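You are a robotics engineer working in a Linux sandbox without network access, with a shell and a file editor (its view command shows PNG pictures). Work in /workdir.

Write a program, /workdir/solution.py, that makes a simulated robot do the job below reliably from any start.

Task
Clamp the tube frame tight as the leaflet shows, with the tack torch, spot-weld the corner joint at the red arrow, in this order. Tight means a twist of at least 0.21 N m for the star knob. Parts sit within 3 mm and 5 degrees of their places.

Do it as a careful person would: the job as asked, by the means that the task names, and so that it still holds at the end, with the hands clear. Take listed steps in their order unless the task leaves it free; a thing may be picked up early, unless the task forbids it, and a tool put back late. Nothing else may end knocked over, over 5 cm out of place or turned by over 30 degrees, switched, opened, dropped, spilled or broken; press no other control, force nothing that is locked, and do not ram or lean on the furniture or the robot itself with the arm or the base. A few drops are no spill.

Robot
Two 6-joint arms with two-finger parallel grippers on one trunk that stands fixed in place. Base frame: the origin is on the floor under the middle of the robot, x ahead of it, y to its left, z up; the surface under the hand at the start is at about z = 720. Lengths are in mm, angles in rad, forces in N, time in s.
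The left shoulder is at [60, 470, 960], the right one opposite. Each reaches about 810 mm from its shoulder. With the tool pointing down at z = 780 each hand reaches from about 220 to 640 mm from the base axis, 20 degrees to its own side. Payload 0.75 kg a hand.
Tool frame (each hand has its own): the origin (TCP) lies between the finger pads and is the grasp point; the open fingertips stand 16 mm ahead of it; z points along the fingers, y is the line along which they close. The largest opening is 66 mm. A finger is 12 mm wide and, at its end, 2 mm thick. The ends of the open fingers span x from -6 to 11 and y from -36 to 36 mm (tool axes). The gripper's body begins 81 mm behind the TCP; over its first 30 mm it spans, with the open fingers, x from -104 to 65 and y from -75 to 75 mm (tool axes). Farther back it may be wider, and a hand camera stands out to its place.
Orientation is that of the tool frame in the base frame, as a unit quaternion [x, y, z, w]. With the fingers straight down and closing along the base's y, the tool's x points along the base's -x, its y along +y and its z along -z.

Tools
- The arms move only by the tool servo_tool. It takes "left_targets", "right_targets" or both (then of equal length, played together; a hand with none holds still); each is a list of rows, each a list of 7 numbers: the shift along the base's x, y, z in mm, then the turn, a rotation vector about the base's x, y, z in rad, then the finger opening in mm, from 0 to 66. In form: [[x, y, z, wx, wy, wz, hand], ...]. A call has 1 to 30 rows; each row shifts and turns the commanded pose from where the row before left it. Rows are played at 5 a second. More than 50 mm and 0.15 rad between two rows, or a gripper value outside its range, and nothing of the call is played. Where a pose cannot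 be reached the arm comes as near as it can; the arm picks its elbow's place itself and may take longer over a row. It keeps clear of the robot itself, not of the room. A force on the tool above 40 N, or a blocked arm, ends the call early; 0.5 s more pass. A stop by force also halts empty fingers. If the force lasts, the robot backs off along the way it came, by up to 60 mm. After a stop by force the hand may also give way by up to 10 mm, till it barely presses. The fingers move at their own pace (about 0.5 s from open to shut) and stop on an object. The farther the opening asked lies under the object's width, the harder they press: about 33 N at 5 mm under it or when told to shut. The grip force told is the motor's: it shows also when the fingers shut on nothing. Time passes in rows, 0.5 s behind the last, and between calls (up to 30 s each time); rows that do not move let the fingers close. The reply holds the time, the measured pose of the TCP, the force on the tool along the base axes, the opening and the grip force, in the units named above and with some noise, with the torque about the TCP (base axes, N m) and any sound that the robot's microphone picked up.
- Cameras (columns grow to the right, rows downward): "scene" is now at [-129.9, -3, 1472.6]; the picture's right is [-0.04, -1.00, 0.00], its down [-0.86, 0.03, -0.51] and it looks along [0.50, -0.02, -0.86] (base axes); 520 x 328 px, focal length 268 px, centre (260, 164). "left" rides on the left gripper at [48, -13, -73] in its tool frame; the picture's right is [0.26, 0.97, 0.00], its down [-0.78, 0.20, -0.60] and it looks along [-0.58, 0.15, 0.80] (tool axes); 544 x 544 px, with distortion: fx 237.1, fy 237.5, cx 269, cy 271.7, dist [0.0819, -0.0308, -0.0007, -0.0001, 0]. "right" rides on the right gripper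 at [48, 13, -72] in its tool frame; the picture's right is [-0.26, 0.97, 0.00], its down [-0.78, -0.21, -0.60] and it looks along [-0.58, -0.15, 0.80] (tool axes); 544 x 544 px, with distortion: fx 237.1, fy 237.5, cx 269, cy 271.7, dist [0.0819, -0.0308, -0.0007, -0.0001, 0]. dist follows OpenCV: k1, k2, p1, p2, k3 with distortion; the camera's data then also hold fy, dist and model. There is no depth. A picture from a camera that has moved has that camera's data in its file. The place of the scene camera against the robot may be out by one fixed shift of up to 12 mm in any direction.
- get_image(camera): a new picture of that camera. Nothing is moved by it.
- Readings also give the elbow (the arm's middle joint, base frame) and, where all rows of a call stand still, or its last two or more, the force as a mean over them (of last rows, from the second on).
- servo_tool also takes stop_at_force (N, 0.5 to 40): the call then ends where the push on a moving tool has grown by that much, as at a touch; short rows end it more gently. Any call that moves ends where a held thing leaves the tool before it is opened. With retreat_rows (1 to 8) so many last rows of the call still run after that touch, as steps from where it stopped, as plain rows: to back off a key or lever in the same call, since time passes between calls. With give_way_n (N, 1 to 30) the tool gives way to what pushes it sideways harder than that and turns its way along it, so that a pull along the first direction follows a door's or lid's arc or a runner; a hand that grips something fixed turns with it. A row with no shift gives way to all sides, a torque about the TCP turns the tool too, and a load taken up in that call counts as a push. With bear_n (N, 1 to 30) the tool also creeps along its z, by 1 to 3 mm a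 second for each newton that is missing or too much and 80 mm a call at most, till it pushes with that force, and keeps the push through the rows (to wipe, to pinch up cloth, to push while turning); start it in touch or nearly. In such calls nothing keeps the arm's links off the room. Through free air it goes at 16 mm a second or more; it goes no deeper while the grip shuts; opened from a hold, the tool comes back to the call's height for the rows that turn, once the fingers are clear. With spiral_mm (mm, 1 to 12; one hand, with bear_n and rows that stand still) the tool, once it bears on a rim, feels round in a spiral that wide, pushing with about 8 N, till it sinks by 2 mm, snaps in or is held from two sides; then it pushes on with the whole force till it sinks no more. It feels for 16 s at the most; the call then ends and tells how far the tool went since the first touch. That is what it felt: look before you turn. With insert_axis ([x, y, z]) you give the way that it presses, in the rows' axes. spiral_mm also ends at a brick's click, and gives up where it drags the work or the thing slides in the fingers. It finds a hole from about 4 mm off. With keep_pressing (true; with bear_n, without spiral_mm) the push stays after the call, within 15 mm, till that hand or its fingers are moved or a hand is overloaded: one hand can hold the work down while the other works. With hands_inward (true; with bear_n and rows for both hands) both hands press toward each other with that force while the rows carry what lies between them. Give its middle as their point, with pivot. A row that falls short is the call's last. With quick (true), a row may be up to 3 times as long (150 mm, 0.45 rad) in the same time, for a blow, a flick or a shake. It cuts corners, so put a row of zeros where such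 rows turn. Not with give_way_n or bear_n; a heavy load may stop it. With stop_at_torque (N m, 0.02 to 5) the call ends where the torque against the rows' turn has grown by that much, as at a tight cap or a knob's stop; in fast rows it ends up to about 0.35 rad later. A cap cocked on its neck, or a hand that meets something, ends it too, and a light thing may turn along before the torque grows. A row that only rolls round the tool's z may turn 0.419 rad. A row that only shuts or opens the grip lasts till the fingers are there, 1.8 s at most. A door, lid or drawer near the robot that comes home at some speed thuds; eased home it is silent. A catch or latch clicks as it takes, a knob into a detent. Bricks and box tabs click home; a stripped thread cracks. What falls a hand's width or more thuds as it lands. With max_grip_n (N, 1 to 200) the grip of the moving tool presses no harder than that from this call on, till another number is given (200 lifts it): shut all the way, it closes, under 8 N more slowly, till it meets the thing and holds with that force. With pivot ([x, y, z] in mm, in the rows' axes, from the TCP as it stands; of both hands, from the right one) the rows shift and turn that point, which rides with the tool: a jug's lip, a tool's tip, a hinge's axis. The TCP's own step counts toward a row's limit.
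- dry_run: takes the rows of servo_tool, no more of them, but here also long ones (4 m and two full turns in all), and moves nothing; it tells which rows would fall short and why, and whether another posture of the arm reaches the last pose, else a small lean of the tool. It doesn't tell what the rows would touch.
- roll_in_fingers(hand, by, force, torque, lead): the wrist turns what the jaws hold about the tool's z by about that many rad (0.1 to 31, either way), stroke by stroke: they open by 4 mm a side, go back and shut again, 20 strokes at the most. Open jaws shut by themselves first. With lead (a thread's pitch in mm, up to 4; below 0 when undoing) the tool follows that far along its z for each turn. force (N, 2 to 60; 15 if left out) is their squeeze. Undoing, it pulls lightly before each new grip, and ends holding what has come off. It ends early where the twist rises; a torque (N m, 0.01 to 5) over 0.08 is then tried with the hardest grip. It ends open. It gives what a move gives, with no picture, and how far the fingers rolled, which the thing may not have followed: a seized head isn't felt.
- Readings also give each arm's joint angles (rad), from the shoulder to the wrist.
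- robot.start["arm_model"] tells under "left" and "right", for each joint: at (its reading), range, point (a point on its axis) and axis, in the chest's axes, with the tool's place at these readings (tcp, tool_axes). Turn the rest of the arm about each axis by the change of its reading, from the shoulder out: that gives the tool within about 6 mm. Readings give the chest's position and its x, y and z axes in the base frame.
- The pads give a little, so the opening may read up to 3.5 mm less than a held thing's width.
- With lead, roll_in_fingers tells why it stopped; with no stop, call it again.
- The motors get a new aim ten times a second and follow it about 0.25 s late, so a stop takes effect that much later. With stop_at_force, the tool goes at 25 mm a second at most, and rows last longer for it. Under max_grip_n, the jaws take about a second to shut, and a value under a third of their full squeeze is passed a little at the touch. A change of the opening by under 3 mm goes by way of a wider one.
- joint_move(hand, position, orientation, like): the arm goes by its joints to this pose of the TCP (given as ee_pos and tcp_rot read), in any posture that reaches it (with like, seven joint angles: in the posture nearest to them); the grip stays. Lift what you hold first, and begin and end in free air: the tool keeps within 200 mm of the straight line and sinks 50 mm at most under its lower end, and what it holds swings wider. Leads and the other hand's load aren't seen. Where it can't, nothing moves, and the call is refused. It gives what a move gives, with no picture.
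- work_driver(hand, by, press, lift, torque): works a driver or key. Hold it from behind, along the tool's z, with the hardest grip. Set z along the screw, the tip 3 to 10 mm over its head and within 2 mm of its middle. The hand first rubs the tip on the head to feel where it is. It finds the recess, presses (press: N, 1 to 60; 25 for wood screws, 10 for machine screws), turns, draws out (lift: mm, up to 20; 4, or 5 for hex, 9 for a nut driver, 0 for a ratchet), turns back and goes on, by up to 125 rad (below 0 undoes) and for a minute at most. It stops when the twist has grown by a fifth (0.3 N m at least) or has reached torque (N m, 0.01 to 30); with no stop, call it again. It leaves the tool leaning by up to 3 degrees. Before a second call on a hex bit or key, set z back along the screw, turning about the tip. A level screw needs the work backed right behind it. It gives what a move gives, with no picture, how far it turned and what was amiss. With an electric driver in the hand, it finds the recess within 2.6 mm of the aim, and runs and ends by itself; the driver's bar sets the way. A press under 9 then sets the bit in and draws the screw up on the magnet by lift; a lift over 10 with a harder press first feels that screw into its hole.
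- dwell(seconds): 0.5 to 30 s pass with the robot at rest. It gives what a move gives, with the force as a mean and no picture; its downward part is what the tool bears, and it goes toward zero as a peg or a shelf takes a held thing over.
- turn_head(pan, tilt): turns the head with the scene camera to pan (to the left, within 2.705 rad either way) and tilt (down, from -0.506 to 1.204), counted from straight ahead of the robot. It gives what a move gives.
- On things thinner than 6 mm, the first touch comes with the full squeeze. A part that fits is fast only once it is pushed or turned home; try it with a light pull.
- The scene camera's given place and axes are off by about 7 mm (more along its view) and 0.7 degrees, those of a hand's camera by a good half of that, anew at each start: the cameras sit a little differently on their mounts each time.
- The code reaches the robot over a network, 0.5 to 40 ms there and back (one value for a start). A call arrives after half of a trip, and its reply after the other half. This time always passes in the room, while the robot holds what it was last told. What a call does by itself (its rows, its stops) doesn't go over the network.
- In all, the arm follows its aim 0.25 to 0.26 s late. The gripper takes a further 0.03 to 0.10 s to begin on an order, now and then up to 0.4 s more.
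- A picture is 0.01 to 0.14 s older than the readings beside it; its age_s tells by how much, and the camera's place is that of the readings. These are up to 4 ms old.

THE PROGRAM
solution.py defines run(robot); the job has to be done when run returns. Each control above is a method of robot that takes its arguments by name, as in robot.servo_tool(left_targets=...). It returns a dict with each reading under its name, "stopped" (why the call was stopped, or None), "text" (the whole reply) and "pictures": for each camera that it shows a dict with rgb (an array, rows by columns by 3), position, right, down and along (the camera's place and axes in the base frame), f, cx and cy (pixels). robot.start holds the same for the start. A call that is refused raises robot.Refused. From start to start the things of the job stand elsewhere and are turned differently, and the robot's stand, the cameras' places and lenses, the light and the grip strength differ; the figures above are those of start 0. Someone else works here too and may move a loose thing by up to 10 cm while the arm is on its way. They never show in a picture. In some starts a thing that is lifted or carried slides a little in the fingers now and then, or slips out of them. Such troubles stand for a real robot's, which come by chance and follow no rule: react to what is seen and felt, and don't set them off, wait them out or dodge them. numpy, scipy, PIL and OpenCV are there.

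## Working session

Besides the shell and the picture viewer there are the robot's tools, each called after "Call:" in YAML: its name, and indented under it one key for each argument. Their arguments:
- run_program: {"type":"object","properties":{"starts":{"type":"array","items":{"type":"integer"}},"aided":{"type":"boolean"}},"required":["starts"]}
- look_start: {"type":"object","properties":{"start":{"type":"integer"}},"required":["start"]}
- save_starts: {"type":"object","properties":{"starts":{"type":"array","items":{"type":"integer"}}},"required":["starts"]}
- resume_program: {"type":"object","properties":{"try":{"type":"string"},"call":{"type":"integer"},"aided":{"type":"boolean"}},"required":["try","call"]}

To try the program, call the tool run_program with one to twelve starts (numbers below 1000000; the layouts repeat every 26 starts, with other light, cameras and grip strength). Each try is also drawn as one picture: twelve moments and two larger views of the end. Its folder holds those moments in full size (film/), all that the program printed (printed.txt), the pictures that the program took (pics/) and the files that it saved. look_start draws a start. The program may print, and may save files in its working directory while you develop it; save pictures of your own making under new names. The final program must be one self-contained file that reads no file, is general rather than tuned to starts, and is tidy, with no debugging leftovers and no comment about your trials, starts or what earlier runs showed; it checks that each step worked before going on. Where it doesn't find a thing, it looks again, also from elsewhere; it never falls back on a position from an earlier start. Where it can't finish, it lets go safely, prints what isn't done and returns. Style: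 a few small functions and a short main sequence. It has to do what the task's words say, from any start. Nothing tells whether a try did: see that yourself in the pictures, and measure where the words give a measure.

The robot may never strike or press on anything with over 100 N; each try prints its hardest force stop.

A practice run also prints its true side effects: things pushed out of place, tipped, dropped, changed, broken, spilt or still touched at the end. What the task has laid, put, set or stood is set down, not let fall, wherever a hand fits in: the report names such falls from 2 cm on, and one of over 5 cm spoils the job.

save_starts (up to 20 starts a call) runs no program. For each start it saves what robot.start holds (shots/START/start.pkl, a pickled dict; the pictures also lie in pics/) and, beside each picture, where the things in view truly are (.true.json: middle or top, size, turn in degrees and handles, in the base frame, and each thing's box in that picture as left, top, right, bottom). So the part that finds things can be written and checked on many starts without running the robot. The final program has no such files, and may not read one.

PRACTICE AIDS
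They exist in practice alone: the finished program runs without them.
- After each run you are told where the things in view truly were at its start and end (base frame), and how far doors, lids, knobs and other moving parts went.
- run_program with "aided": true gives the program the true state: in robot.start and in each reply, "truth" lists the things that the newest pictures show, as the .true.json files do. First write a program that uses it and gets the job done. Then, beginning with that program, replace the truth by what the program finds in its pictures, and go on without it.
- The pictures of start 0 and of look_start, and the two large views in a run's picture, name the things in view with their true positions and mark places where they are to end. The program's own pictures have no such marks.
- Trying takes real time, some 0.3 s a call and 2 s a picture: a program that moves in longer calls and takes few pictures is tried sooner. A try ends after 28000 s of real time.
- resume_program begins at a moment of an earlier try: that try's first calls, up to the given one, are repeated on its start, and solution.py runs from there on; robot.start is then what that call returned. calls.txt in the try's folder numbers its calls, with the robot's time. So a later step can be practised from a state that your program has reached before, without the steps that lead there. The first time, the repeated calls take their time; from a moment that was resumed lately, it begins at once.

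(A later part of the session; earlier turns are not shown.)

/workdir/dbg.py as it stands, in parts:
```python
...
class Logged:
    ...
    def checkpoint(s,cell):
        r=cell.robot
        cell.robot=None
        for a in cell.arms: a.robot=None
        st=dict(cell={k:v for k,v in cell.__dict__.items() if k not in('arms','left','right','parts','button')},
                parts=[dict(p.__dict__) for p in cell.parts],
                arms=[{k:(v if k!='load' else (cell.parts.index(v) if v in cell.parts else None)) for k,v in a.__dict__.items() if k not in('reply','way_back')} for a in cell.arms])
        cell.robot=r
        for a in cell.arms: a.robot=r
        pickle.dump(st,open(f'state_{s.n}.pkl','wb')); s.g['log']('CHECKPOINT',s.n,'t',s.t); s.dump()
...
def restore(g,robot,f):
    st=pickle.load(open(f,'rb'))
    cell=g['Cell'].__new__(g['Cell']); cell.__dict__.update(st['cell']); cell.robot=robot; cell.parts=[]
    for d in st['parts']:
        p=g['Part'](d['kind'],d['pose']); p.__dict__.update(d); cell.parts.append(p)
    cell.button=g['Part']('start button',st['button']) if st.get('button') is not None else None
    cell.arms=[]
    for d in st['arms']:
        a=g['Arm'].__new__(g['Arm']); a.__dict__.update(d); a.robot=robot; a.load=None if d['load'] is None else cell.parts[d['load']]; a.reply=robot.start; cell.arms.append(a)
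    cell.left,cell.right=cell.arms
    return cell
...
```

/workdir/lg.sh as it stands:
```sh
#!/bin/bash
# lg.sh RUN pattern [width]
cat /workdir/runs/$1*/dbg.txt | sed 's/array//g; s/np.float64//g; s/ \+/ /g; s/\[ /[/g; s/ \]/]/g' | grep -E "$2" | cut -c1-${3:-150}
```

Call:
run_program:
  starts: [53,54,55,56,57,60,61,62,63,64,66,67]
  aided: true

```text
start 53: the program ran to its end; ended at 1508 s after 885 calls; force stops 0; side effects: none; picture: runs/052_start53/film.png
truly, at the start (base frame, mm): long tube middle [450.0, 229.0, 730.0], turned 2.0 degrees; long tube middle [428.0, 274.0, 730.0], turned 0.0 degrees; cross tube middle [337.0, 326.0, 730.0], turned 4.0 degrees; cross tube middle [610.0, 323.0, 730.0], turned -7.0 degrees; cross tube middle [348.0, 381.0, 730.0], turned 6.0 degrees; cross tube middle [535.0, 375.0, 730.0], turned 0.0 degrees; short tube middle [325.0, -265.0, 730.0], turned -20.0 degrees; short tube middle [334.0, -401.0, 730.0], turned 177.0 degrees; short tube middle [427.0, -265.0, 730.0], turned -13.0 degrees; short tube middle [336.0, -335.0, 730.0], turned 150.0 degrees; short tube middle [623.0, -135.0, 730.0], turned -10.0 degrees; short tube middle [651.0, -263.0, 730.0], turned 109.0 degrees; clamp bar middle [510.0, 449.0, 725.0], turned -7.0 degrees; star knob middle [262.0, -103.0, 730.0], turned -55.0 degrees; star knob middle [343.0, -493.0, 730.0], turned -118.0 degrees; tack torch middle [447.0, -430.0, 800.0], turned 180.0 degrees
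truly, at the end (base frame, mm): long tube middle [325.0, -10.0, 742.0], turned -90.0 degrees; long tube middle [505.0, -10.0, 742.0], turned 90.0 degrees; cross tube middle [415.0, -160.0, 742.0], turned -180.0 degrees; cross tube middle [415.0, -60.0, 742.0], turned 0.0 degrees; cross tube middle [414.0, 140.0, 742.0], turned 0.0 degrees; cross tube middle [416.0, 40.0, 742.0], turned 0.0 degrees; short tube middle [450.0, -110.0, 742.0], turned -90.0 degrees; short tube middle [380.0, -11.0, 742.0], turned -90.0 degrees; short tube middle [380.0, 90.0, 742.0], turned -90.0 degrees; short tube middle [380.0, -110.0, 742.0], turned -90.0 degrees; short tube middle [450.0, 91.0, 742.0], turned 90.0 degrees; short tube middle [450.0, -10.0, 742.0], turned 90.0 degrees; clamp bar middle [415.0, -10.0, 757.0], turned 90.0 degrees; star knob middle [415.0, 90.0, 772.0], turned 147.0 degrees; star knob middle [415.0, -110.0, 772.0], turned 87.0 degrees; tack torch middle [447.0, -431.0, 800.0], turned 180.0 degrees
Looking again: the cross tube is not in its seat.
The knob is tight at 0.33 N m.
The knob is tight at 0.36 N m.
real 1386 s

start 54: the program ran to its end; ended at 383 s after 221 calls; force stops 0; side effects: none; picture: runs/052_start54/film.png
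truly, at the start (base frame, mm): long tube middle [498.0, 259.0, 730.0], turned 0.0 degrees; long tube middle [541.0, 304.0, 730.0], turned 2.0 degrees; cross tube middle [403.0, 360.0, 730.0], turned 0.0 degrees; cross tube middle [637.0, 356.0, 730.0], turned 5.0 degrees; cross tube middle [385.0, 430.0, 730.0], turned 8.0 degrees; cross tube middle [612.0, 412.0, 730.0], turned 0.0 degrees; short tube middle [347.0, -237.0, 730.0], turned -137.0 degrees; short tube middle [396.0, -395.0, 730.0], turned 87.0 degrees; short tube middle [471.0, -174.0, 730.0], turned 9.0 degrees; short tube middle [447.0, -265.0, 730.0], turned 6.0 degrees; short tube middle [671.0, -113.0, 730.0], turned 16.0 degrees; short tube middle [699.0, -190.0, 730.0], turned -18.0 degrees; clamp bar middle [488.0, 536.0, 725.0], turned 162.0 degrees; star knob middle [660.0, -257.0, 730.0], turned 4.0 degrees; star knob middle [604.0, -288.0, 730.0], turned 144.0 degrees; tack torch middle [497.0, -380.0, 800.0], turned 180.0 degrees
truly, at the end (base frame, mm): long tube middle [375.0, 40.0, 742.0], turned -90.0 degrees; long tube middle [555.0, 40.0, 742.0], turned -90.0 degrees; cross tube middle [466.0, -110.0, 742.0], turned -180.0 degrees; cross tube middle [465.0, 190.0, 742.0], turned 180.0 degrees; cross tube middle [385.0, 430.0, 730.0], turned 8.0 degrees; cross tube middle [464.0, -10.0, 742.0], turned 0.0 degrees; short tube middle [347.0, -237.0, 730.0], turned -137.0 degrees; short tube middle [396.0, -395.0, 730.0], turned 87.0 degrees; short tube middle [471.0, -174.0, 730.0], turned 9.0 degrees; short tube middle [447.0, -265.0, 730.0], turned 6.0 degrees; short tube middle [671.0, -113.0, 730.0], turned 16.0 degrees; short tube middle [699.0, -190.0, 730.0], turned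 -18.0 degrees; clamp bar middle [488.0, 536.0, 725.0], turned 162.0 degrees; star knob middle [660.0, -257.0, 730.0], turned 4.0 degrees; star knob middle [604.0, -288.0, 730.0], turned 144.0 degrees; tack torch middle [497.0, -380.0, 800.0], turned 180.0 degrees
Looking again: the cross tube is not where it was.
ion.py", line 1756, in lay_tubes
    cell.robot.checkpoint(cell)  #DBG
    ~~~~~~~~~~~~~~~~~~~~~^^^^^^
  File "/workdir/dbg.py", line 42, in checkpoint
    pickle.dump(st,open(f'state_{s.n}.pkl','wb')); s.g['log']('CHECKPOINT',s.n,'t',s.t); s.dump()
    ~~~~~~~~~~~^^^^^^^^^^^^^^^^^^^^^^^^^^^^^^^^^^
_pickle.PicklingError: Can't pickle <class '<run_path>.Part'>: import of module '<run_path>' failed

real 398 s

start 55: the program ran to its end; ended at 411 s after 246 calls; force stops 0; side effects: none; picture: runs/052_start55/film.png
truly, at the start (base frame, mm): long tube middle [440.0, 219.0, 730.0], turned -176.0 degrees; long tube middle [504.0, 281.0, 730.0], turned 3.0 degrees; cross tube middle [396.0, 327.0, 730.0], turned 1.0 degrees; cross tube middle [585.0, 325.0, 730.0], turned 0.0 degrees; cross tube middle [408.0, 395.0, 730.0], turned -11.0 degrees; cross tube middle [621.0, 384.0, 730.0], turned -16.0 degrees; short tube middle [345.0, -224.0, 730.0], turned -9.0 degrees; short tube middle [351.0, -279.0, 730.0], turned 5.0 degrees; short tube middle [478.0, -248.0, 730.0], turned -167.0 degrees; short tube middle [455.0, -306.0, 730.0], turned -4.0 degrees; short tube middle [654.0, -238.0, 730.0], turned 15.0 degrees; short tube middle [608.0, -362.0, 730.0], turned -103.0 degrees; clamp bar middle [517.0, 487.0, 725.0], turned 14.0 degrees; star knob middle [414.0, -394.0, 730.0], turned -14.0 degrees; star knob middle [543.0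, -320.0, 730.0], turned 67.0 degrees; tack torch middle [498.0, -430.0, 800.0], turned -180.0 degrees
truly, at the end (base frame, mm): long tube middle [375.0, -10.0, 742.0], turned -90.0 degrees; long tube middle [555.0, -10.0, 742.0], turned -90.0 degrees; cross tube middle [466.0, -160.0, 742.0], turned -180.0 degrees; cross tube middle [466.0, 140.0, 742.0], turned 0.0 degrees; cross tube middle [411.0, 396.0, 730.0], turned -11.0 degrees; cross tube middle [465.0, -60.0, 742.0], turned 180.0 degrees; short tube middle [345.0, -224.0, 730.0], turned -9.0 degrees; short tube middle [351.0, -279.0, 730.0], turned 5.0 degrees; short tube middle [478.0, -248.0, 730.0], turned -167.0 degrees; short tube middle [455.0, -306.0, 730.0], turned -4.0 degrees; short tube middle [654.0, -238.0, 730.0], turned 15.0 degrees; short tube middle [608.0, -362.0, 730.0], turned -103.0 degrees; clamp bar middle [517.0, 487.0, 725.0], turned 14.0 degrees; star knob middle [414.0, -394.0, 730.0], turned -14.0 degrees; star knob middle [543.0, -320.0, 730.0], turned 67.0 degrees; tack torch middle [498.0, -430.0, 800.0], turned -180.0 degrees
Looking again: the cross tube slipped out.
ion.py", line 1756, in lay_tubes
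    cell.robot.checkpoint(cell)  #DBG
    ~~~~~~~~~~~~~~~~~~~~~^^^^^^
  File "/workdir/dbg.py", line 42, in checkpoint
    pickle.dump(st,open(f'state_{s.n}.pkl','wb')); s.g['log']('CHECKPOINT',s.n,'t',s.t); s.dump()
    ~~~~~~~~~~~^^^^^^^^^^^^^^^^^^^^^^^^^^^^^^^^^^
_pickle.PicklingError: Can't pickle <class '<run_path>.Part'>: import of module '<run_path>' failed

real 422 s

start 56: the program ran to its end; ended at 182 s after 97 calls; force stops 0; side effects: none; picture: runs/052_start56/film.png
truly, at the start (base frame, mm): long tube middle [507.0, 211.0, 730.0], turned 177.0 degrees; long tube middle [446.0, 259.0, 730.0], turned 0.0 degrees; cross tube middle [239.0, 291.0, 730.0], turned 92.0 degrees; cross tube middle [507.0, 326.0, 730.0], turned 1.0 degrees; cross tube middle [359.0, 390.0, 730.0], turned 10.0 degrees; cross tube middle [566.0, 403.0, 730.0], turned 6.0 degrees; short tube middle [287.0, -212.0, 730.0], turned 0.0 degrees; short tube middle [394.0, -343.0, 730.0], turned 10.0 degrees; short tube middle [415.0, -225.0, 730.0], turned 24.0 degrees; short tube middle [359.0, -290.0, 730.0], turned 12.0 degrees; short tube middle [658.0, -126.0, 730.0], turned -21.0 degrees; short tube middle [524.0, -323.0, 730.0], turned 73.0 degrees; clamp bar middle [510.0, 515.0, 725.0], turned 16.0 degrees; star knob middle [357.0, -410.0, 730.0], turned 179.0 degrees; tack torch middle [448.0, -430.0, 800.0], turned -180.0 degrees; frame jig middle [415.0, -10.0, 746.0], turned -90.0 degrees
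truly, at the end (base frame, mm): long tube middle [325.0, -10.0, 742.0], turned 90.0 degrees; long tube middle [446.0, 259.0, 730.0], turned 0.0 degrees; cross tube middle [239.0, 291.0, 730.0], turned 92.0 degrees; cross tube middle [507.0, 326.0, 730.0], turned 1.0 degrees; cross tube middle [359.0, 390.0, 730.0], turned 10.0 degrees; cross tube middle [566.0, 403.0, 730.0], turned 6.0 degrees; short tube middle [287.0, -212.0, 730.0], turned 0.0 degrees; short tube middle [394.0, -343.0, 730.0], turned 10.0 degrees; short tube middle [415.0, -225.0, 730.0], turned 24.0 degrees; short tube middle [359.0, -290.0, 730.0], turned 12.0 degrees; short tube middle [658.0, -126.0, 730.0], turned -21.0 degrees; short tube middle [524.0, -323.0, 730.0], turned 73.0 degrees; clamp bar middle [510.0, 515.0, 725.0], turned 16.0 degrees; star knob middle [357.0, -410.0, 730.0], turned 179.0 degrees; star knob middle [612.0, -512.0, 730.0], turned -161.0 degrees; tack torch middle [448.0, -430.0, 800.0], turned -180.0 degrees
Looking again: the long tube is not where it was.
ion.py", line 1756, in lay_tubes
    cell.robot.checkpoint(cell)  #DBG
    ~~~~~~~~~~~~~~~~~~~~~^^^^^^
  File "/workdir/dbg.py", line 42, in checkpoint
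    pickle.dump(st,open(f'state_{s.n}.pkl','wb')); s.g['log']('CHECKPOINT',s.n,'t',s.t); s.dump()
    ~~~~~~~~~~~^^^^^^^^^^^^^^^^^^^^^^^^^^^^^^^^^^
_pickle.PicklingError: Can't pickle <class '<run_path>.Part'>: import of module '<run_path>' failed

real 199 s

start 57: the program ran to its end; ended at 327 s after 179 calls; force stops 0; side effects: none; picture: runs/052_start57/film.png
truly, at the start (base frame, mm): long tube middle [535.0, 204.0, 730.0], turned -1.0 degrees; long tube middle [503.0, 251.0, 730.0], turned -1.0 degrees; cross tube middle [399.0, 299.0, 730.0], turned 0.0 degrees; cross tube middle [596.0, 293.0, 730.0], turned -1.0 degrees; cross tube middle [390.0, 346.0, 730.0], turned 2.0 degrees; cross tube middle [595.0, 384.0, 730.0], turned -172.0 degrees; short tube middle [373.0, -240.0, 730.0], turned 17.0 degrees; short tube middle [351.0, -313.0, 730.0], turned -4.0 degrees; short tube middle [477.0, -228.0, 730.0], turned -10.0 degrees; short tube middle [498.0, -299.0, 730.0], turned 6.0 degrees; short tube middle [641.0, -142.0, 730.0], turned -13.0 degrees; short tube middle [575.0, -331.0, 730.0], turned -93.0 degrees; clamp bar middle [469.0, 489.0, 725.0], turned 160.0 degrees; star knob middle [356.0, -400.0, 730.0], turned 39.0 degrees; star knob middle [474.0, -352.0, 730.0], turned 93.0 degrees; tack torch middle [498.0, -430.0, 800.0], turned -180.0 degrees
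truly, at the end (base frame, mm): long tube middle [375.0, -10.0, 742.0], turned -90.0 degrees; long tube middle [555.0, -10.0, 742.0], turned -90.0 degrees; cross tube middle [466.0, -160.0, 742.0], turned 180.0 degrees; cross tube middle [596.0, 293.0, 730.0], turned -1.0 degrees; cross tube middle [390.0, 346.0, 730.0], turned 2.0 degrees; cross tube middle [595.0, 384.0, 730.0], turned -172.0 degrees; short tube middle [373.0, -240.0, 730.0], turned 17.0 degrees; short tube middle [351.0, -313.0, 730.0], turned -4.0 degrees; short tube middle [477.0, -228.0, 730.0], turned -10.0 degrees; short tube middle [498.0, -299.0, 730.0], turned 6.0 degrees; short tube middle [641.0, -142.0, 730.0], turned -13.0 degrees; short tube middle [575.0, -331.0, 730.0], turned -93.0 degrees; clamp bar middle [469.0, 489.0, 725.0], turned 160.0 degrees; star knob middle [356.0, -400.0, 730.0], turned 39.0 degrees; star knob middle [474.0, -352.0, 730.0], turned 93.0 degrees; tack torch middle [498.0, -430.0, 800.0], turned -180.0 degrees
Looking again: the cross tube is not where it was.
ion.py", line 1756, in lay_tubes
    cell.robot.checkpoint(cell)  #DBG
    ~~~~~~~~~~~~~~~~~~~~~^^^^^^
  File "/workdir/dbg.py", line 42, in checkpoint
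    pickle.dump(st,open(f'state_{s.n}.pkl','wb')); s.g['log']('CHECKPOINT',s.n,'t',s.t); s.dump()
    ~~~~~~~~~~~^^^^^^^^^^^^^^^^^^^^^^^^^^^^^^^^^^
_pickle.PicklingError: Can't pickle <class '<run_path>.Part'>: import of module '<run_path>' failed

real 347 s

start 60: the program ran to its end; ended at 1316 s after 733 calls; force stops 1, the hardest at 40 N; side effects: none; picture: runs/052_start60/film.png
truly, at the start (base frame, mm): long tube middle [499.0, 199.0, 730.0], turned 2.0 degrees; long tube middle [415.0, 284.0, 730.0], turned -2.0 degrees; cross tube middle [359.0, 330.0, 730.0], turned 2.0 degrees; cross tube middle [535.0, 325.0, 730.0], turned 0.0 degrees; cross tube middle [332.0, 388.0, 730.0], turned 7.0 degrees; cross tube middle [553.0, 372.0, 730.0], turned -8.0 degrees; short tube middle [260.0, -243.0, 730.0], turned -106.0 degrees; short tube middle [335.0, -386.0, 730.0], turned -87.0 degrees; short tube middle [408.0, -219.0, 730.0], turned 1.0 degrees; short tube middle [446.0, -307.0, 730.0], turned -78.0 degrees; short tube middle [607.0, -155.0, 730.0], turned 4.0 degrees; short tube middle [591.0, -358.0, 730.0], turned 11.0 degrees; clamp bar middle [434.0, 451.0, 725.0], turned 5.0 degrees; star knob middle [346.0, -289.0, 730.0], turned 18.0 degrees; star knob middle [451.0, -510.0, 730.0], turned -155.0 degrees; tack torch middle [447.0, -430.0, 800.0], turned 180.0 degrees
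truly, at the end (base frame, mm): long tube middle [325.0, -10.0, 742.0], turned -90.0 degrees; long tube middle [505.0, -10.0, 742.0], turned 90.0 degrees; cross tube middle [414.0, -160.0, 742.0], turned -180.0 degrees; cross tube middle [416.0, 140.0, 742.0], turned 0.0 degrees; cross tube middle [414.0, 40.0, 742.0], turned 0.0 degrees; cross tube middle [414.0, -60.0, 742.0], turned 0.0 degrees; short tube middle [380.0, -111.0, 742.0], turned -90.0 degrees; short tube middle [380.0, -10.0, 742.0], turned 90.0 degrees; short tube middle [380.0, 91.0, 742.0], turned 90.0 degrees; short tube middle [450.0, -111.0, 742.0], turned 90.0 degrees; short tube middle [450.0, 90.0, 742.0], turned 90.0 degrees; short tube middle [450.0, -10.0, 742.0], turned -90.0 degrees; clamp bar middle [414.0, -9.0, 757.0], turned 90.0 degrees; star knob middle [415.0, 90.0, 772.0], turned -53.0 degrees; star knob middle [415.0, -110.0, 772.0], turned 49.0 degrees; tack torch middle [442.0, -431.0, 800.0], turned -180.0 degrees
The knob is tight at 0.35 N m.
The knob is tight at 0.40 N m.
real 1223 s

start 61: the program ran to its end; ended at 271 s after 155 calls; force stops 0; side effects: none; picture: runs/052_start61/film.png
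truly, at the start (base frame, mm): long tube middle [508.0, 164.0, 730.0], turned 1.0 degrees; long tube middle [533.0, 214.0, 730.0], turned -3.0 degrees; cross tube middle [429.0, 267.0, 730.0], turned 3.0 degrees; cross tube middle [658.0, 269.0, 730.0], turned 0.0 degrees; cross tube middle [446.0, 329.0, 730.0], turned -4.0 degrees; cross tube middle [634.0, 329.0, 730.0], turned 11.0 degrees; short tube middle [354.0, -167.0, 730.0], turned 86.0 degrees; short tube middle [410.0, -345.0, 730.0], turned 0.0 degrees; short tube middle [533.0, -293.0, 730.0], turned 0.0 degrees; short tube middle [442.0, -408.0, 730.0], turned 52.0 degrees; short tube middle [693.0, -269.0, 730.0], turned 22.0 degrees; short tube middle [621.0, -386.0, 730.0], turned 7.0 degrees; clamp bar middle [587.0, 415.0, 725.0], turned 9.0 degrees; star knob middle [521.0, -372.0, 730.0], turned -69.0 degrees; star knob middle [462.0, -492.0, 730.0], turned -112.0 degrees; tack torch middle [547.0, -480.0, 800.0], turned 180.0 degrees
truly, at the end (base frame, mm): long tube middle [425.0, -60.0, 742.0], turned -90.0 degrees; long tube middle [605.0, -60.0, 742.0], turned -90.0 degrees; cross tube middle [429.0, 267.0, 730.0], turned 3.0 degrees; cross tube middle [658.0, 269.0, 730.0], turned 0.0 degrees; cross tube middle [446.0, 329.0, 730.0], turned -4.0 degrees; cross tube middle [634.0, 329.0, 730.0], turned 11.0 degrees; short tube middle [354.0, -167.0, 730.0], turned 86.0 degrees; short tube middle [410.0, -345.0, 730.0], turned 0.0 degrees; short tube middle [533.0, -293.0, 730.0], turned 0.0 degrees; short tube middle [442.0, -408.0, 730.0], turned 52.0 degrees; short tube middle [693.0, -269.0, 730.0], turned 22.0 degrees; short tube middle [621.0, -386.0, 730.0], turned 7.0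 degrees; clamp bar middle [587.0, 415.0, 725.0], turned 9.0 degrees; star knob middle [521.0, -372.0, 730.0], turned -69.0 degrees; star knob middle [462.0, -492.0, 730.0], turned -112.0 degrees; tack torch middle [547.0, -480.0, 800.0], turned 180.0 degrees
Looking again: the long tube is not where it was.
ion.py", line 1756, in lay_tubes
    cell.robot.checkpoint(cell)  #DBG
    ~~~~~~~~~~~~~~~~~~~~~^^^^^^
  File "/workdir/dbg.py", line 42, in checkpoint
    pickle.dump(st,open(f'state_{s.n}.pkl','wb')); s.g['log']('CHECKPOINT',s.n,'t',s.t); s.dump()
    ~~~~~~~~~~~^^^^^^^^^^^^^^^^^^^^^^^^^^^^^^^^^^
_pickle.PicklingError: Can't pickle <class '<run_path>.Part'>: import of module '<run_path>' failed

real 268 s

start 62: the program ran to its end; ended at 531 s after 310 calls; force stops 0; side effects: none; picture: runs/052_start62/film.png
truly, at the start (base frame, mm): long tube middle [489.0, 234.0, 730.0], turned -2.0 degrees; long tube middle [485.0, 275.0, 730.0], turned 0.0 degrees; cross tube middle [409.0, 315.0, 730.0], turned -2.0 degrees; cross tube middle [585.0, 325.0, 730.0], turned 0.0 degrees; cross tube middle [399.0, 370.0, 730.0], turned 10.0 degrees; cross tube middle [532.0, 428.0, 730.0], turned -3.0 degrees; short tube middle [346.0, -223.0, 730.0], turned 4.0 degrees; short tube middle [344.0, -315.0, 730.0], turned -17.0 degrees; short tube middle [454.0, -220.0, 730.0], turned -8.0 degrees; short tube middle [477.0, -276.0, 730.0], turned -9.0 degrees; short tube middle [590.0, -241.0, 730.0], turned -27.0 degrees; short tube middle [650.0, -373.0, 730.0], turned 66.0 degrees; clamp bar middle [472.0, 516.0, 725.0], turned -167.0 degrees; star knob middle [551.0, -354.0, 730.0], turned -69.0 degrees; star knob middle [306.0, -7.0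, 730.0], turned -18.0 degrees; tack torch middle [497.0, -430.0, 800.0], turned 180.0 degrees
truly, at the end (base frame, mm): long tube middle [375.0, -10.0, 742.0], turned 90.0 degrees; long tube middle [555.0, -10.0, 742.0], turned -90.0 degrees; cross tube middle [464.0, -160.0, 742.0], turned -180.0 degrees; cross tube middle [466.0, 140.0, 742.0], turned 0.0 degrees; cross tube middle [466.0, -60.0, 742.0], turned -180.0 degrees; cross tube middle [466.0, 40.0, 742.0], turned 0.0 degrees; short tube middle [346.0, -223.0, 730.0], turned 4.0 degrees; short tube middle [344.0, -315.0, 730.0], turned -17.0 degrees; short tube middle [500.0, 89.0, 742.0], turned 90.0 degrees; short tube middle [477.0, -276.0, 730.0], turned -9.0 degrees; short tube middle [590.0, -241.0, 730.0], turned -27.0 degrees; short tube middle [650.0, -373.0, 730.0], turned 66.0 degrees; clamp bar middle [472.0, 516.0, 725.0], turned -167.0 degrees; star knob middle [551.0, -354.0, 730.0], turned -69.0 degrees; star knob middle [306.0, -5.0, 730.0], turned -18.0 degrees; tack torch middle [497.0, -430.0, 800.0], turned 180.0 degrees
Looking again: the short tube is not where it was.
ion.py", line 1756, in lay_tubes
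    cell.robot.checkpoint(cell)  #DBG
    ~~~~~~~~~~~~~~~~~~~~~^^^^^^
  File "/workdir/dbg.py", line 42, in checkpoint
    pickle.dump(st,open(f'state_{s.n}.pkl','wb')); s.g['log']('CHECKPOINT',s.n,'t',s.t); s.dump()
    ~~~~~~~~~~~^^^^^^^^^^^^^^^^^^^^^^^^^^^^^^^^^^
_pickle.PicklingError: Can't pickle <class '<run_path>.Part'>: import of module '<run_path>' failed

real 523 s

start 63: the program ran to its end; ended at 617 s after 390 calls; force stops 1, the hardest at 40 N; side effects: none; picture: runs/052_start63/film.png
truly, at the start (base frame, mm): long tube middle [515.0, 222.0, 730.0], turned 179.0 degrees; long tube middle [439.0, 288.0, 730.0], turned -1.0 degrees; cross tube middle [329.0, 325.0, 730.0], turned 0.0 degrees; cross tube middle [575.0, 329.0, 730.0], turned -1.0 degrees; cross tube middle [346.0, 384.0, 730.0], turned 4.0 degrees; cross tube middle [594.0, 385.0, 730.0], turned 2.0 degrees; short tube middle [310.0, -250.0, 730.0], turned 135.0 degrees; short tube middle [308.0, -362.0, 730.0], turned -170.0 degrees; short tube middle [416.0, -245.0, 730.0], turned 3.0 degrees; short tube middle [417.0, -306.0, 730.0], turned -10.0 degrees; short tube middle [610.0, -105.0, 730.0], turned -3.0 degrees; short tube middle [586.0, -219.0, 730.0], turned 100.0 degrees; clamp bar middle [470.0, 476.0, 725.0], turned 7.0 degrees; star knob middle [416.0, -378.0, 730.0], turned 30.0 degrees; star knob middle [343.0, -426.0, 730.0], turned 106.0 degrees; tack torch middle [447.0, -430.0, 800.0], turned 180.0 degrees
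truly, at the end (base frame, mm): long tube middle [325.0, -10.0, 742.0], turned 90.0 degrees; long tube middle [505.0, -10.0, 742.0], turned 90.0 degrees; cross tube middle [415.0, -160.0, 742.0], turned 180.0 degrees; cross tube middle [416.0, 140.0, 742.0], turned 0.0 degrees; cross tube middle [415.0, -60.0, 742.0], turned -180.0 degrees; cross tube middle [416.0, 40.0, 742.0], turned -180.0 degrees; short tube middle [380.0, 89.0, 742.0], turned 90.0 degrees; short tube middle [308.0, -362.0, 730.0], turned -170.0 degrees; short tube middle [501.0, -254.0, 730.0], turned 3.0 degrees; short tube middle [417.0, -306.0, 730.0], turned -10.0 degrees; short tube middle [450.0, 90.0, 742.0], turned 90.0 degrees; short tube middle [586.0, -219.0, 730.0], turned 100.0 degrees; clamp bar middle [470.0, 476.0, 725.0], turned 7.0 degrees; star knob middle [416.0, -378.0, 730.0], turned 30.0 degrees; star knob middle [343.0, -426.0, 730.0], turned 106.0 degrees; tack torch middle [447.0, -430.0, 800.0], turned 180.0 degrees
Looking again: the short tube is not where it was.
ion.py", line 1756, in lay_tubes
    cell.robot.checkpoint(cell)  #DBG
    ~~~~~~~~~~~~~~~~~~~~~^^^^^^
  File "/workdir/dbg.py", line 42, in checkpoint
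    pickle.dump(st,open(f'state_{s.n}.pkl','wb')); s.g['log']('CHECKPOINT',s.n,'t',s.t); s.dump()
    ~~~~~~~~~~~^^^^^^^^^^^^^^^^^^^^^^^^^^^^^^^^^^
_pickle.PicklingError: Can't pickle <class '<run_path>.Part'>: import of module '<run_path>' failed

real 589 s

start 64: the program ran to its end; ended at 315 s after 199 calls; force stops 1, the hardest at 40 N; side effects: none; picture: runs/052_start64/film.png
truly, at the start (base frame, mm): long tube middle [482.0, 266.0, 730.0], turned 5.0 degrees; long tube middle [513.0, 332.0, 730.0], turned 1.0 degrees; cross tube middle [395.0, 375.0, 730.0], turned 0.0 degrees; cross tube middle [634.0, 382.0, 730.0], turned -3.0 degrees; cross tube middle [391.0, 432.0, 730.0], turned -12.0 degrees; cross tube middle [618.0, 429.0, 730.0], turned -5.0 degrees; short tube middle [308.0, -129.0, 730.0], turned 73.0 degrees; short tube middle [337.0, -250.0, 730.0], turned -109.0 degrees; short tube middle [402.0, -161.0, 730.0], turned 1.0 degrees; short tube middle [430.0, -241.0, 730.0], turned 115.0 degrees; short tube middle [598.0, -169.0, 730.0], turned 3.0 degrees; short tube middle [554.0, -274.0, 730.0], turned -95.0 degrees; clamp bar middle [539.0, 548.0, 725.0], turned -158.0 degrees; star knob middle [502.0, -215.0, 730.0], turned -101.0 degrees; star knob middle [360.0, -329.0, 730.0], turned -1.0 degrees; tack torch middle [497.0, -380.0, 800.0], turned 180.0 degrees
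truly, at the end (base frame, mm): long tube middle [375.0, 40.0, 742.0], turned -90.0 degrees; long tube middle [555.0, 40.0, 742.0], turned -90.0 degrees; cross tube middle [395.0, 375.0, 730.0], turned 0.0 degrees; cross tube middle [634.0, 382.0, 730.0], turned -3.0 degrees; cross tube middle [391.0, 432.0, 730.0], turned -12.0 degrees; cross tube middle [618.0, 429.0, 730.0], turned -5.0 degrees; short tube middle [308.0, -129.0, 730.0], turned 73.0 degrees; short tube middle [337.0, -250.0, 730.0], turned -109.0 degrees; short tube middle [402.0, -161.0, 730.0], turned 1.0 degrees; short tube middle [430.0, -241.0, 730.0], turned 115.0 degrees; short tube middle [598.0, -169.0, 730.0], turned 3.0 degrees; short tube middle [554.0, -274.0, 730.0], turned -95.0 degrees; clamp bar middle [539.0, 548.0, 725.0], turned -158.0 degrees; star knob middle [502.0, -215.0, 730.0], turned -101.0 degrees; star knob middle [360.0, -329.0, 730.0], turned -1.0 degrees; tack torch middle [497.0, -380.0, 800.0], turned 180.0 degrees
Looking again: the long tube is not where it was.
Looking again: the long tube is not in its seat.
ion.py", line 1756, in lay_tubes
    cell.robot.checkpoint(cell)  #DBG
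    ~~~~~~~~~~~~~~~~~~~~~^^^^^^
  File "/workdir/dbg.py", line 42, in checkpoint
    pickle.dump(st,open(f'state_{s.n}.pkl','wb')); s.g['log']('CHECKPOINT',s.n,'t',s.t); s.dump()
    ~~~~~~~~~~~^^^^^^^^^^^^^^^^^^^^^^^^^^^^^^^^^^
_pickle.PicklingError: Can't pickle <class '<run_path>.Part'>: import of module '<run_path>' failed

real 330 s

start 66: the program ran to its end; ended at 1462 s after 826 calls; force stops 0; side effects: none; picture: runs/052_start66/film.png
truly, at the start (base frame, mm): long tube middle [459.0, 167.0, 730.0], turned 2.0 degrees; long tube middle [535.0, 218.0, 730.0], turned 1.0 degrees; cross tube middle [401.0, 267.0, 730.0], turned -7.0 degrees; cross tube middle [605.0, 266.0, 730.0], turned 0.0 degrees; cross tube middle [379.0, 323.0, 730.0], turned 0.0 degrees; cross tube middle [584.0, 328.0, 730.0], turned 3.0 degrees; short tube middle [344.0, -269.0, 730.0], turned -5.0 degrees; short tube middle [349.0, -385.0, 730.0], turned -8.0 degrees; short tube middle [503.0, -291.0, 730.0], turned -107.0 degrees; short tube middle [486.0, -410.0, 730.0], turned -161.0 degrees; short tube middle [592.0, -272.0, 730.0], turned 16.0 degrees; short tube middle [661.0, -397.0, 730.0], turned -97.0 degrees; clamp bar middle [468.0, 420.0, 725.0], turned -18.0 degrees; star knob middle [405.0, -514.0, 730.0], turned 106.0 degrees; tack torch middle [497.0, -480.0, 800.0], turned 180.0 degrees; frame jig middle [465.0, -60.0, 746.0], turned -90.0 degrees
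truly, at the end (base frame, mm): long tube middle [375.0, -60.0, 742.0], turned 90.0 degrees; long tube middle [555.0, -60.0, 742.0], turned -90.0 degrees; cross tube middle [465.0, -210.0, 742.0], turned 180.0 degrees; cross tube middle [465.0, 90.0, 742.0], turned 0.0 degrees; cross tube middle [465.0, -110.0, 742.0], turned -180.0 degrees; cross tube middle [466.0, -10.0, 742.0], turned 0.0 degrees; short tube middle [430.0, 41.0, 742.0], turned -90.0 degrees; short tube middle [430.0, -161.0, 742.0], turned 90.0 degrees; short tube middle [500.0, -161.0, 742.0], turned 90.0 degrees; short tube middle [500.0, -59.0, 742.0], turned 90.0 degrees; short tube middle [500.0, 41.0, 742.0], turned 90.0 degrees; short tube middle [430.0, -60.0, 742.0], turned -90.0 degrees; clamp bar middle [464.0, -59.0, 757.0], turned 90.0 degrees; star knob middle [465.0, 40.0, 772.0], turned 21.0 degrees; star knob middle [465.0, -160.0, 772.0], turned -122.0 degrees; tack torch middle [498.0, -481.0, 800.0], turned 180.0 degrees
truly, parts that move: weld start button slides from 0 (shut) to 4 (open) mm: -0 at the start, -0 to -0 on the way, -0 at the end
The knob is tight at 0.40 N m.
The knob is tight at 0.37 N m.
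real 1365 s

start 67: the program ran to its end; ended at 316 s after 183 calls; force stops 0; side effects: none; picture: runs/052_start67/film.png
truly, at the start (base frame, mm): long tube middle [521.0, 156.0, 730.0], turned -4.0 degrees; long tube middle [540.0, 213.0, 730.0], turned 1.0 degrees; cross tube middle [448.0, 266.0, 730.0], turned -4.0 degrees; cross tube middle [632.0, 271.0, 730.0], turned 2.0 degrees; cross tube middle [450.0, 322.0, 730.0], turned 3.0 degrees; cross tube middle [636.0, 321.0, 730.0], turned 4.0 degrees; short tube middle [414.0, -343.0, 730.0], turned -120.0 degrees; short tube middle [358.0, -367.0, 730.0], turned 88.0 degrees; short tube middle [583.0, -260.0, 730.0], turned 0.0 degrees; short tube middle [393.0, -264.0, 730.0], turned -11.0 degrees; short tube middle [730.0, -281.0, 730.0], turned 13.0 degrees; short tube middle [597.0, -327.0, 730.0], turned 31.0 degrees; clamp bar middle [513.0, 425.0, 725.0], turned -15.0 degrees; star knob middle [499.0, -292.0, 730.0], turned 2.0 degrees; star knob middle [525.0, -558.0, 730.0], turned -43.0 degrees; tack torch middle [548.0, -480.0, 800.0], turned -180.0 degrees
truly, at the end (base frame, mm): long tube middle [425.0, -60.0, 742.0], turned -90.0 degrees; long tube middle [540.0, 213.0, 730.0], turned 1.0 degrees; cross tube middle [448.0, 266.0, 730.0], turned -4.0 degrees; cross tube middle [632.0, 271.0, 730.0], turned 2.0 degrees; cross tube middle [450.0, 322.0, 730.0], turned 3.0 degrees; cross tube middle [636.0, 321.0, 730.0], turned 4.0 degrees; short tube middle [414.0, -343.0, 730.0], turned -120.0 degrees; short tube middle [358.0, -367.0, 730.0], turned 88.0 degrees; short tube middle [583.0, -260.0, 730.0], turned 0.0 degrees; short tube middle [393.0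, -264.0, 730.0], turned -11.0 degrees; short tube middle [597.0, -327.0, 730.0], turned 31.0 degrees; clamp bar middle [513.0, 425.0, 725.0], turned -15.0 degrees; star knob middle [499.0, -292.0, 730.0], turned 2.0 degrees; star knob middle [525.0, -558.0, 730.0], turned -43.0 degrees; tack torch middle [548.0, -480.0, 800.0], turned -180.0 degrees; frame jig middle [515.0, -60.0, 746.0], turned -90.0 degrees
Looking again: the long tube slipped out.
Looking again: the long tube is not in its seat.
Looking again: the long tube is not where it was.
ion.py", line 1756, in lay_tubes
    cell.robot.checkpoint(cell)  #DBG
    ~~~~~~~~~~~~~~~~~~~~~^^^^^^
  File "/workdir/dbg.py", line 42, in checkpoint
    pickle.dump(st,open(f'state_{s.n}.pkl','wb')); s.g['log']('CHECKPOINT',s.n,'t',s.t); s.dump()
    ~~~~~~~~~~~^^^^^^^^^^^^^^^^^^^^^^^^^^^^^^^^^^
_pickle.PicklingError: Can't pickle <class '<run_path>.Part'>: import of module '<run_path>' failed

real 341 s
```

```bash
cd /workdir && sed -i "s/'parts','button')}/'parts','gone')}/; s/cell.robot=robot; cell.parts=\[\]/cell.robot=robot; cell.parts=[]; cell.gone=[]/" dbg.py && for s in 53 54 55 56 57 61 62 63 64 67; do echo == $s; grep -B1 -A0 AGAIN runs/052_start$s/dbg.txt | grep -v "^--" | sed 's/ \+/ /g' | cut -c1-190;  ./lg.sh 052_start$s "found|cut short" 150; done; grep -c . tmp/p1.txt; grep NOPLAN tmp/p1.txt | cut -c1-150
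```

```text
== 53
[292 446s] check 0.84 (209, 209, 0, 0) [ 1.35 0.59 -1.89 0.56 -3.7 13.3 ] T-err [-2. -0.54 -4.34] yaw -0.6 tilt 7/5.5
[292 446s] AGAIN the cross tube is not in its seat
== 54
[190 332s] refind cross tube [0.] (162, 153, 24, 8) [ 0. 0. 0. 0. 0. -0.] T-err [24.54 84.33 -0. ] yaw 4.4 tilt 0/0.0
[190 332s] AGAIN the cross tube is not where it was
[196 342s] found 2 cross tube [121.76 286.85 -3.78] 2.54 False False T-err [-0.24 -0.15 -1.78] yaw 0.4 tilt 0/0.2
== 55
[193 327s] cut short left stopped in row 6 (left hand): the held thing left the tool; the commanded pose is now the measured one t: 327.2
[193 327s] AGAIN the cross tube slipped out
[193 327s] cut short left stopped in row 6 (left hand): the held thing left the tool; the commanded pose is now the measured one t: 327.2
[201 338s] found 2 cross tube [-54.27 405.71 -3.86] 2.61 False False T-err [-0.27 -0.29 -1.86] yaw -0.4 tilt 0/0.0
== 56
[65 131s] refind long tube [0.] (278, 263, 8, 8) [ 0. 0. 0. 0. -0. -0.] T-err [65.54 4.59 -0. ] yaw -0.6 tilt 0/0.0
[65 131s] AGAIN the long tube is not where it was
[71 141s] found 2 long tube [25.14 215.6 -2.33] 2.15 False False T-err [0.14 -0.4 -0.33] yaw -0.4 tilt 0/0.2
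== 57
[148 274s] refind cross tube [0.] (162, 161, 16, 15) [-0. 0. 0. 0. 0. 0.] T-err [-7.28 93.35 -0. ] yaw 0.3 tilt 0/0.0
[148 274s] AGAIN the cross tube is not where it was
[154 286s] found 2 cross tube [-157.32 -98.87 -3.29] 2.62 False False T-err [-0.32 0.13 -1.29] yaw 0.1 tilt 0/0.0
== 61
[90 171s] refind long tube [0.] (266, 247, 8, 8) [ 0. 0. 0. 0. -0. -0.] T-err [-54.81 52.04 -0. ] yaw -0.5 tilt 0/0.0
[90 171s] AGAIN the long tube is not where it was
[96 182s] found 2 long tube [72.46 221.85 -3.12] 2.6 False False T-err [0.46 -0.15 -1.12] yaw 0.0 tilt 0/0.3
== 62
[274 468s] refind short tube [ 0. -0.06 -0.06] (81, 55, 16, 0) [ 0.06 -2.53 -0. 0. -0. 1.82] T-err [ 0.53 -37.94 -11. ] yaw 0.8 tilt 17/0.0
[274 468s] AGAIN the short tube is not where it was
[280 482s] found 2 short tube [-162.2 -41.68 7.62] 2.05 False False T-err [0.8 0.32 -1.38] yaw -0.8 tilt 17/16.3
== 63
[322 508s] refind short tube [0.] (81, 71, 16, 0) [ 0. 0. 0. -0. 0. -0.] T-err [-1.61 61.44 -0. ] yaw 12.6 tilt 0/0.0
[322 508s] AGAIN the short tube is not where it was
[101 181s] cut short left stopped in row 9 (left hand): the force on the tool passed its limit at 40 N (the readings are from after the stop); the com
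[328 518s] found 2 short tube [86.56 -243.51 -2.66] 2.55 False False T-err [0.56 0.49 -0.66] yaw 0.2 tilt 0/0.0
== 64
[88 159s] refind long tube [0.] (321, 321, 16, 15) [-0. 0. 0. 0. -0. -0.] T-err [94.83 -9.15 -0. ] yaw 0.1 tilt 0/0.0
[88 159s] AGAIN the long tube is not where it was
[167 274s] check 0.84 (515, 509, 0, 0) [-0.18 0.6 6.62 -0.26 0.32 -0.45] T-err [-0.46 6. -0.92] yaw -0.0 tilt 1/1.3
[167 274s] AGAIN the long tube is not in its seat
[94 169s] found 2 long tube [-45.51 300.65 -3.63] 2.05 False False T-err [0.49 -0.35 -1.63] yaw -0.1 tilt 0/0.0
[153 260s] cut short left stopped in row 2 (left hand): the force on the tool passed its limit at 40 N (the readings are from after the stop); the com
== 67
[67 135s] gripped 19.3 [ 0.11 0.62 -0.6 ] 29.6
[68 136s] AGAIN the long tube slipped out
[137 242s] check 0.84 (570, 521, 0, 0) [ 0.35 -0.01 -2.9 0.22 0.67 6.13] T-err [ -0.33 -47. -3.39] yaw 0.1 tilt 2/1.6
[137 242s] AGAIN the long tube is not in its seat
[143 257s] refind long tube [0.17 0.11 0.2 ] (506, 467, 16, 3) [16.18 0.01 0.63 -0. -0.05 -0. ] T-err [ -0.38 -30.85 -2.31] yaw 0.1 tilt 2/1.7
[143 257s] AGAIN the long tube is not where it was
[75 152s] found 2 long tube [6.56 214.81 -2.79] 2.42 False False T-err [0.56 -0.19 -0.79] yaw -0.3 tilt 0/0.1
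[149 268s] found 2 long tube [-90.66 47.18 14.32] 1.56 False False T-err [-0.66 0.18 -0.68] yaw 0.1 tilt 2/1.7
494
6 [465 -60] long tube [-90.   0.] [ 46. 263.] 4 left 2 ('NOPLAN', array([97.,  6.]), 'gap 5.8') 18s
23 [465  40] short tube [-35.   0.] [ 272. -149.] 27 left 1 ('NOPLAN', None, 'gap 30.0') 3s
19 [465 -60] short tube [ -35. -100.] [283. -82.] 42 left 3 ('NOPLAN', None, 'gap 30.0') 3s
```

```bash
cd /workdir && ./lg.sh 052_start67 "^\[(7[5-9]|8[0-9]|9[0-9]|10[0-9]) .*(LEG|refind|watch|gripped|in\?)" 150; echo; ./lg.sh 052_start64 "^\[(9[4-9]|1[0-2][0-9]) .*(LEG|refind|watch|gripped|in\?)" 150; echo; ./lg.sh 052_start62 "^\[(5[0-9]|6[0-9]|2[5-7][0-9]) .*(LEG|knob|survey|steer)" 170
```

```text
[75 152s] LEG long tube [-90. 0.] from [7. 215. -3.] left s 0.0 lean -20.0 cost [4.18 1.12 2.28] True
[77 165s] refind long tube [1. 0.94 0.94] (319, 319, 8, 8) [-0.45 -0.07 -0. 0. -0. -0.03] T-err [1.02 -0.15 -0.8] yaw -0.4 tilt 0/0.1
[79 167s] refind long tube [0.84] (148, 148, 0, 0) [-0. -5.84 0. 0. 0. 0.09] T-err [47.37 -3.33 -0.8] yaw -0.3 tilt 0/0.1
[82 170s] gripped 19.3 [1.94 1.46 0.33] 30.2
[84 172s] watch 0.0 (131, 131, 8, 0) [0. -0.4 -0.02 0. 0.19 0.11] T-err [46.47 -2.13 -0.19] yaw -0.0 tilt 0/0.3
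[84 172s] watch 0.0 (132, 132, 8, 0) [-0. -0.16 -1.14 0. 0.31 0.13] T-err [46.46 -2.37 -1.31] yaw 0.0 tilt 0/0.4
[88 187s] watch 0.84 (130, 130, 0, 0) [0.01 -0.4 -0.08 -0. -0.85 -0.1] T-err [-0.07 -46.64 0.16] yaw -0.2 tilt 1/1.1
[90 189s] watch 0.0 (130, 130, 8, 0) [0. 0. -0.08 -0. -0.09 -0.01] T-err [0.09 -46.63 2.27] yaw -0.3 tilt 3/1.5
[90 189s] watch 0.0 (130, 130, 8, 0) [0.01 0.12 -0.62 -0. -0.16 -0.02] T-err [-0.03 -46.64 1.72] yaw -0.3 tilt 3/1.5
[99 200s] watch 0.84 (132, 132, 0, 0) [0. 0. -0.02 -0. -2.98 0.02] T-err [-0.06 -47.1 -2.07] yaw -0.2 tilt 2/2.9
[99 200s] in? [1.6 0.44 -5.08 1.2 -0.53 10.98]
[102 204s] watch 0.84 (132, 132, 0, 0) [0.01 0. -0.05 -0. -3.04 0.01] T-err [0.51 -47.21 0.19] yaw -0.1 tilt 1/0.2
[104 205s] watch 0.84 (132, 132, 0, 0) [-0. 0. -0. -0. -3.04 0.01] T-err [0.67 -47.3 2.07] yaw 0.0 tilt 3/1.6
[109 212s] watch 0.84 (124, 123, 0, 0) [-0.01 0. 0.02 -0. -6.02 0.02] T-err [0.88 -47.9 -2.2] yaw -0.1 tilt 2/3.0
[109 212s] in? [0.85 0.45 -4.61 0.4 -0.27 12.23]

[94 169s] LEG long tube [90. 0.] from [-46. 301. -4.] left s 25.0 lean -20.0 cost [10.06 5.19 2.86] True
[96 181s] refind long tube [1. 0.94 0.94] (191, 191, 8, 8) [-0.44 0.19 -0. -0. -0. -0.01] T-err [0.05 -0.17 -1.63] yaw -0.1 tilt 0/0.0
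[98 184s] refind long tube [0.84] (149, 149, 0, 0) [0. -0.49 -0. -0. -0. 0.01] T-err [0.06 -0.65 -1.63] yaw -0.1 tilt 0/0.0
[101 187s] gripped 19.5 [1.23 1.83 -0.03] 32.9
[103 189s] watch 0.99 (116, 115, 8, 7) [1.13 -0.42 0.25 0. -0.19 0.65] T-err [-1.65 -0.7 -1.95] yaw -0.4 tilt 8/8.9
[107 204s] watch 0.84 (116, 97, 8, 8) [0.2 0.01 0.43 -0. 0.1 -0.04] T-err [0. 2.61 -1.62] yaw 0.3 tilt 2/0.7
[109 205s] watch 0.84 (116, 97, 8, 8) [0.2 0.01 0.51 -0. 0.11 -0.04] T-err [0.67 2.39 -1.36] yaw -0.1 tilt 2/1.5
[117 216s] watch 0.8 (117, 94, 8, 8) [0.82 0.01 1.05 -0. 0.56 -0.05] T-err [0.48 3.32 -0.37] yaw 0.1 tilt 0/1.0
[117 216s] in? [-0.8 -2.91 8.85 -0.83 -2.24 4.41]
[120 219s] watch 0.83 (117, 97, 8, 8) [0.95 0. 1.04 -0. 0.7 -0.05] T-err [0.56 3.08 -1.] yaw -0.0 tilt 1/0.3
[122 221s] watch 0.82 (117, 96, 8, 8) [0.87 0. 1.02 -0. 0.66 -0.05] T-err [0.43 2.97 -0.87] yaw -0.3 tilt 1/1.4
[128 229s] watch 0.81 (117, 95, 8, 8) [1.29 0.01 1.52 -0.01 2.39 -0.07] T-err [0.6 3.31 -0.81] yaw 0.2 tilt 1/1.7
[128 229s] in? [2.08 -1.14 7.03 1.93 -0.02 -2.64]

[56 115s] knob? [80 -310] [85. -344.] 32.374382 T-err [-1. 0. 0.] yaw 69.0 tilt 0/0.0
[64 128s] knob? [-165 -170] [-130.72 -120.09] 6.996085 T-err [28.28 -123.09 12.] yaw 18.0 tilt 0/0.0
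[66 130s] knob? [-130.72 -120.09] [-130.76 -118.5] 6.1565847 T-err [28.24 -121.5 12.] yaw 18.0 tilt 0/0.0
[68 132s] knob? [-165 0] [-160. 3.] 41.112465 T-err [-1. -0. 0.] yaw 18.0 tilt 0/0.0
[68 132s] survey [('tac', 63, -421, 90, -1), ('cla', 8, 523, -7, 13), ('lon', 25, 244, -2, 178), ('lon', 21, 285, -2, 0), ('cro', 121, 334, -2, 0), ('cro', -55, 325, -2, 
[68 132s] LEG long tube [-90. 0.] from [25. 244. -2.] left s 0.0 lean -10.0 cost [1.88 0.34 1.45] True
[251 422s] LEG short tube [35. 100.] from [-11. -210. -2.] right s 24.0 lean -20.0 cost [12.49 1. 0.21] [-165. -80. -2.]
[267 451s] steer [0.46 -0.3 1.34 0.46 -0.08 0.97]
[271 457s] LEG short tube [35. 100.] from [-165. -80. -2.] left s 12.0 lean -20.0 cost [3.53 0.52 2.06] True
```

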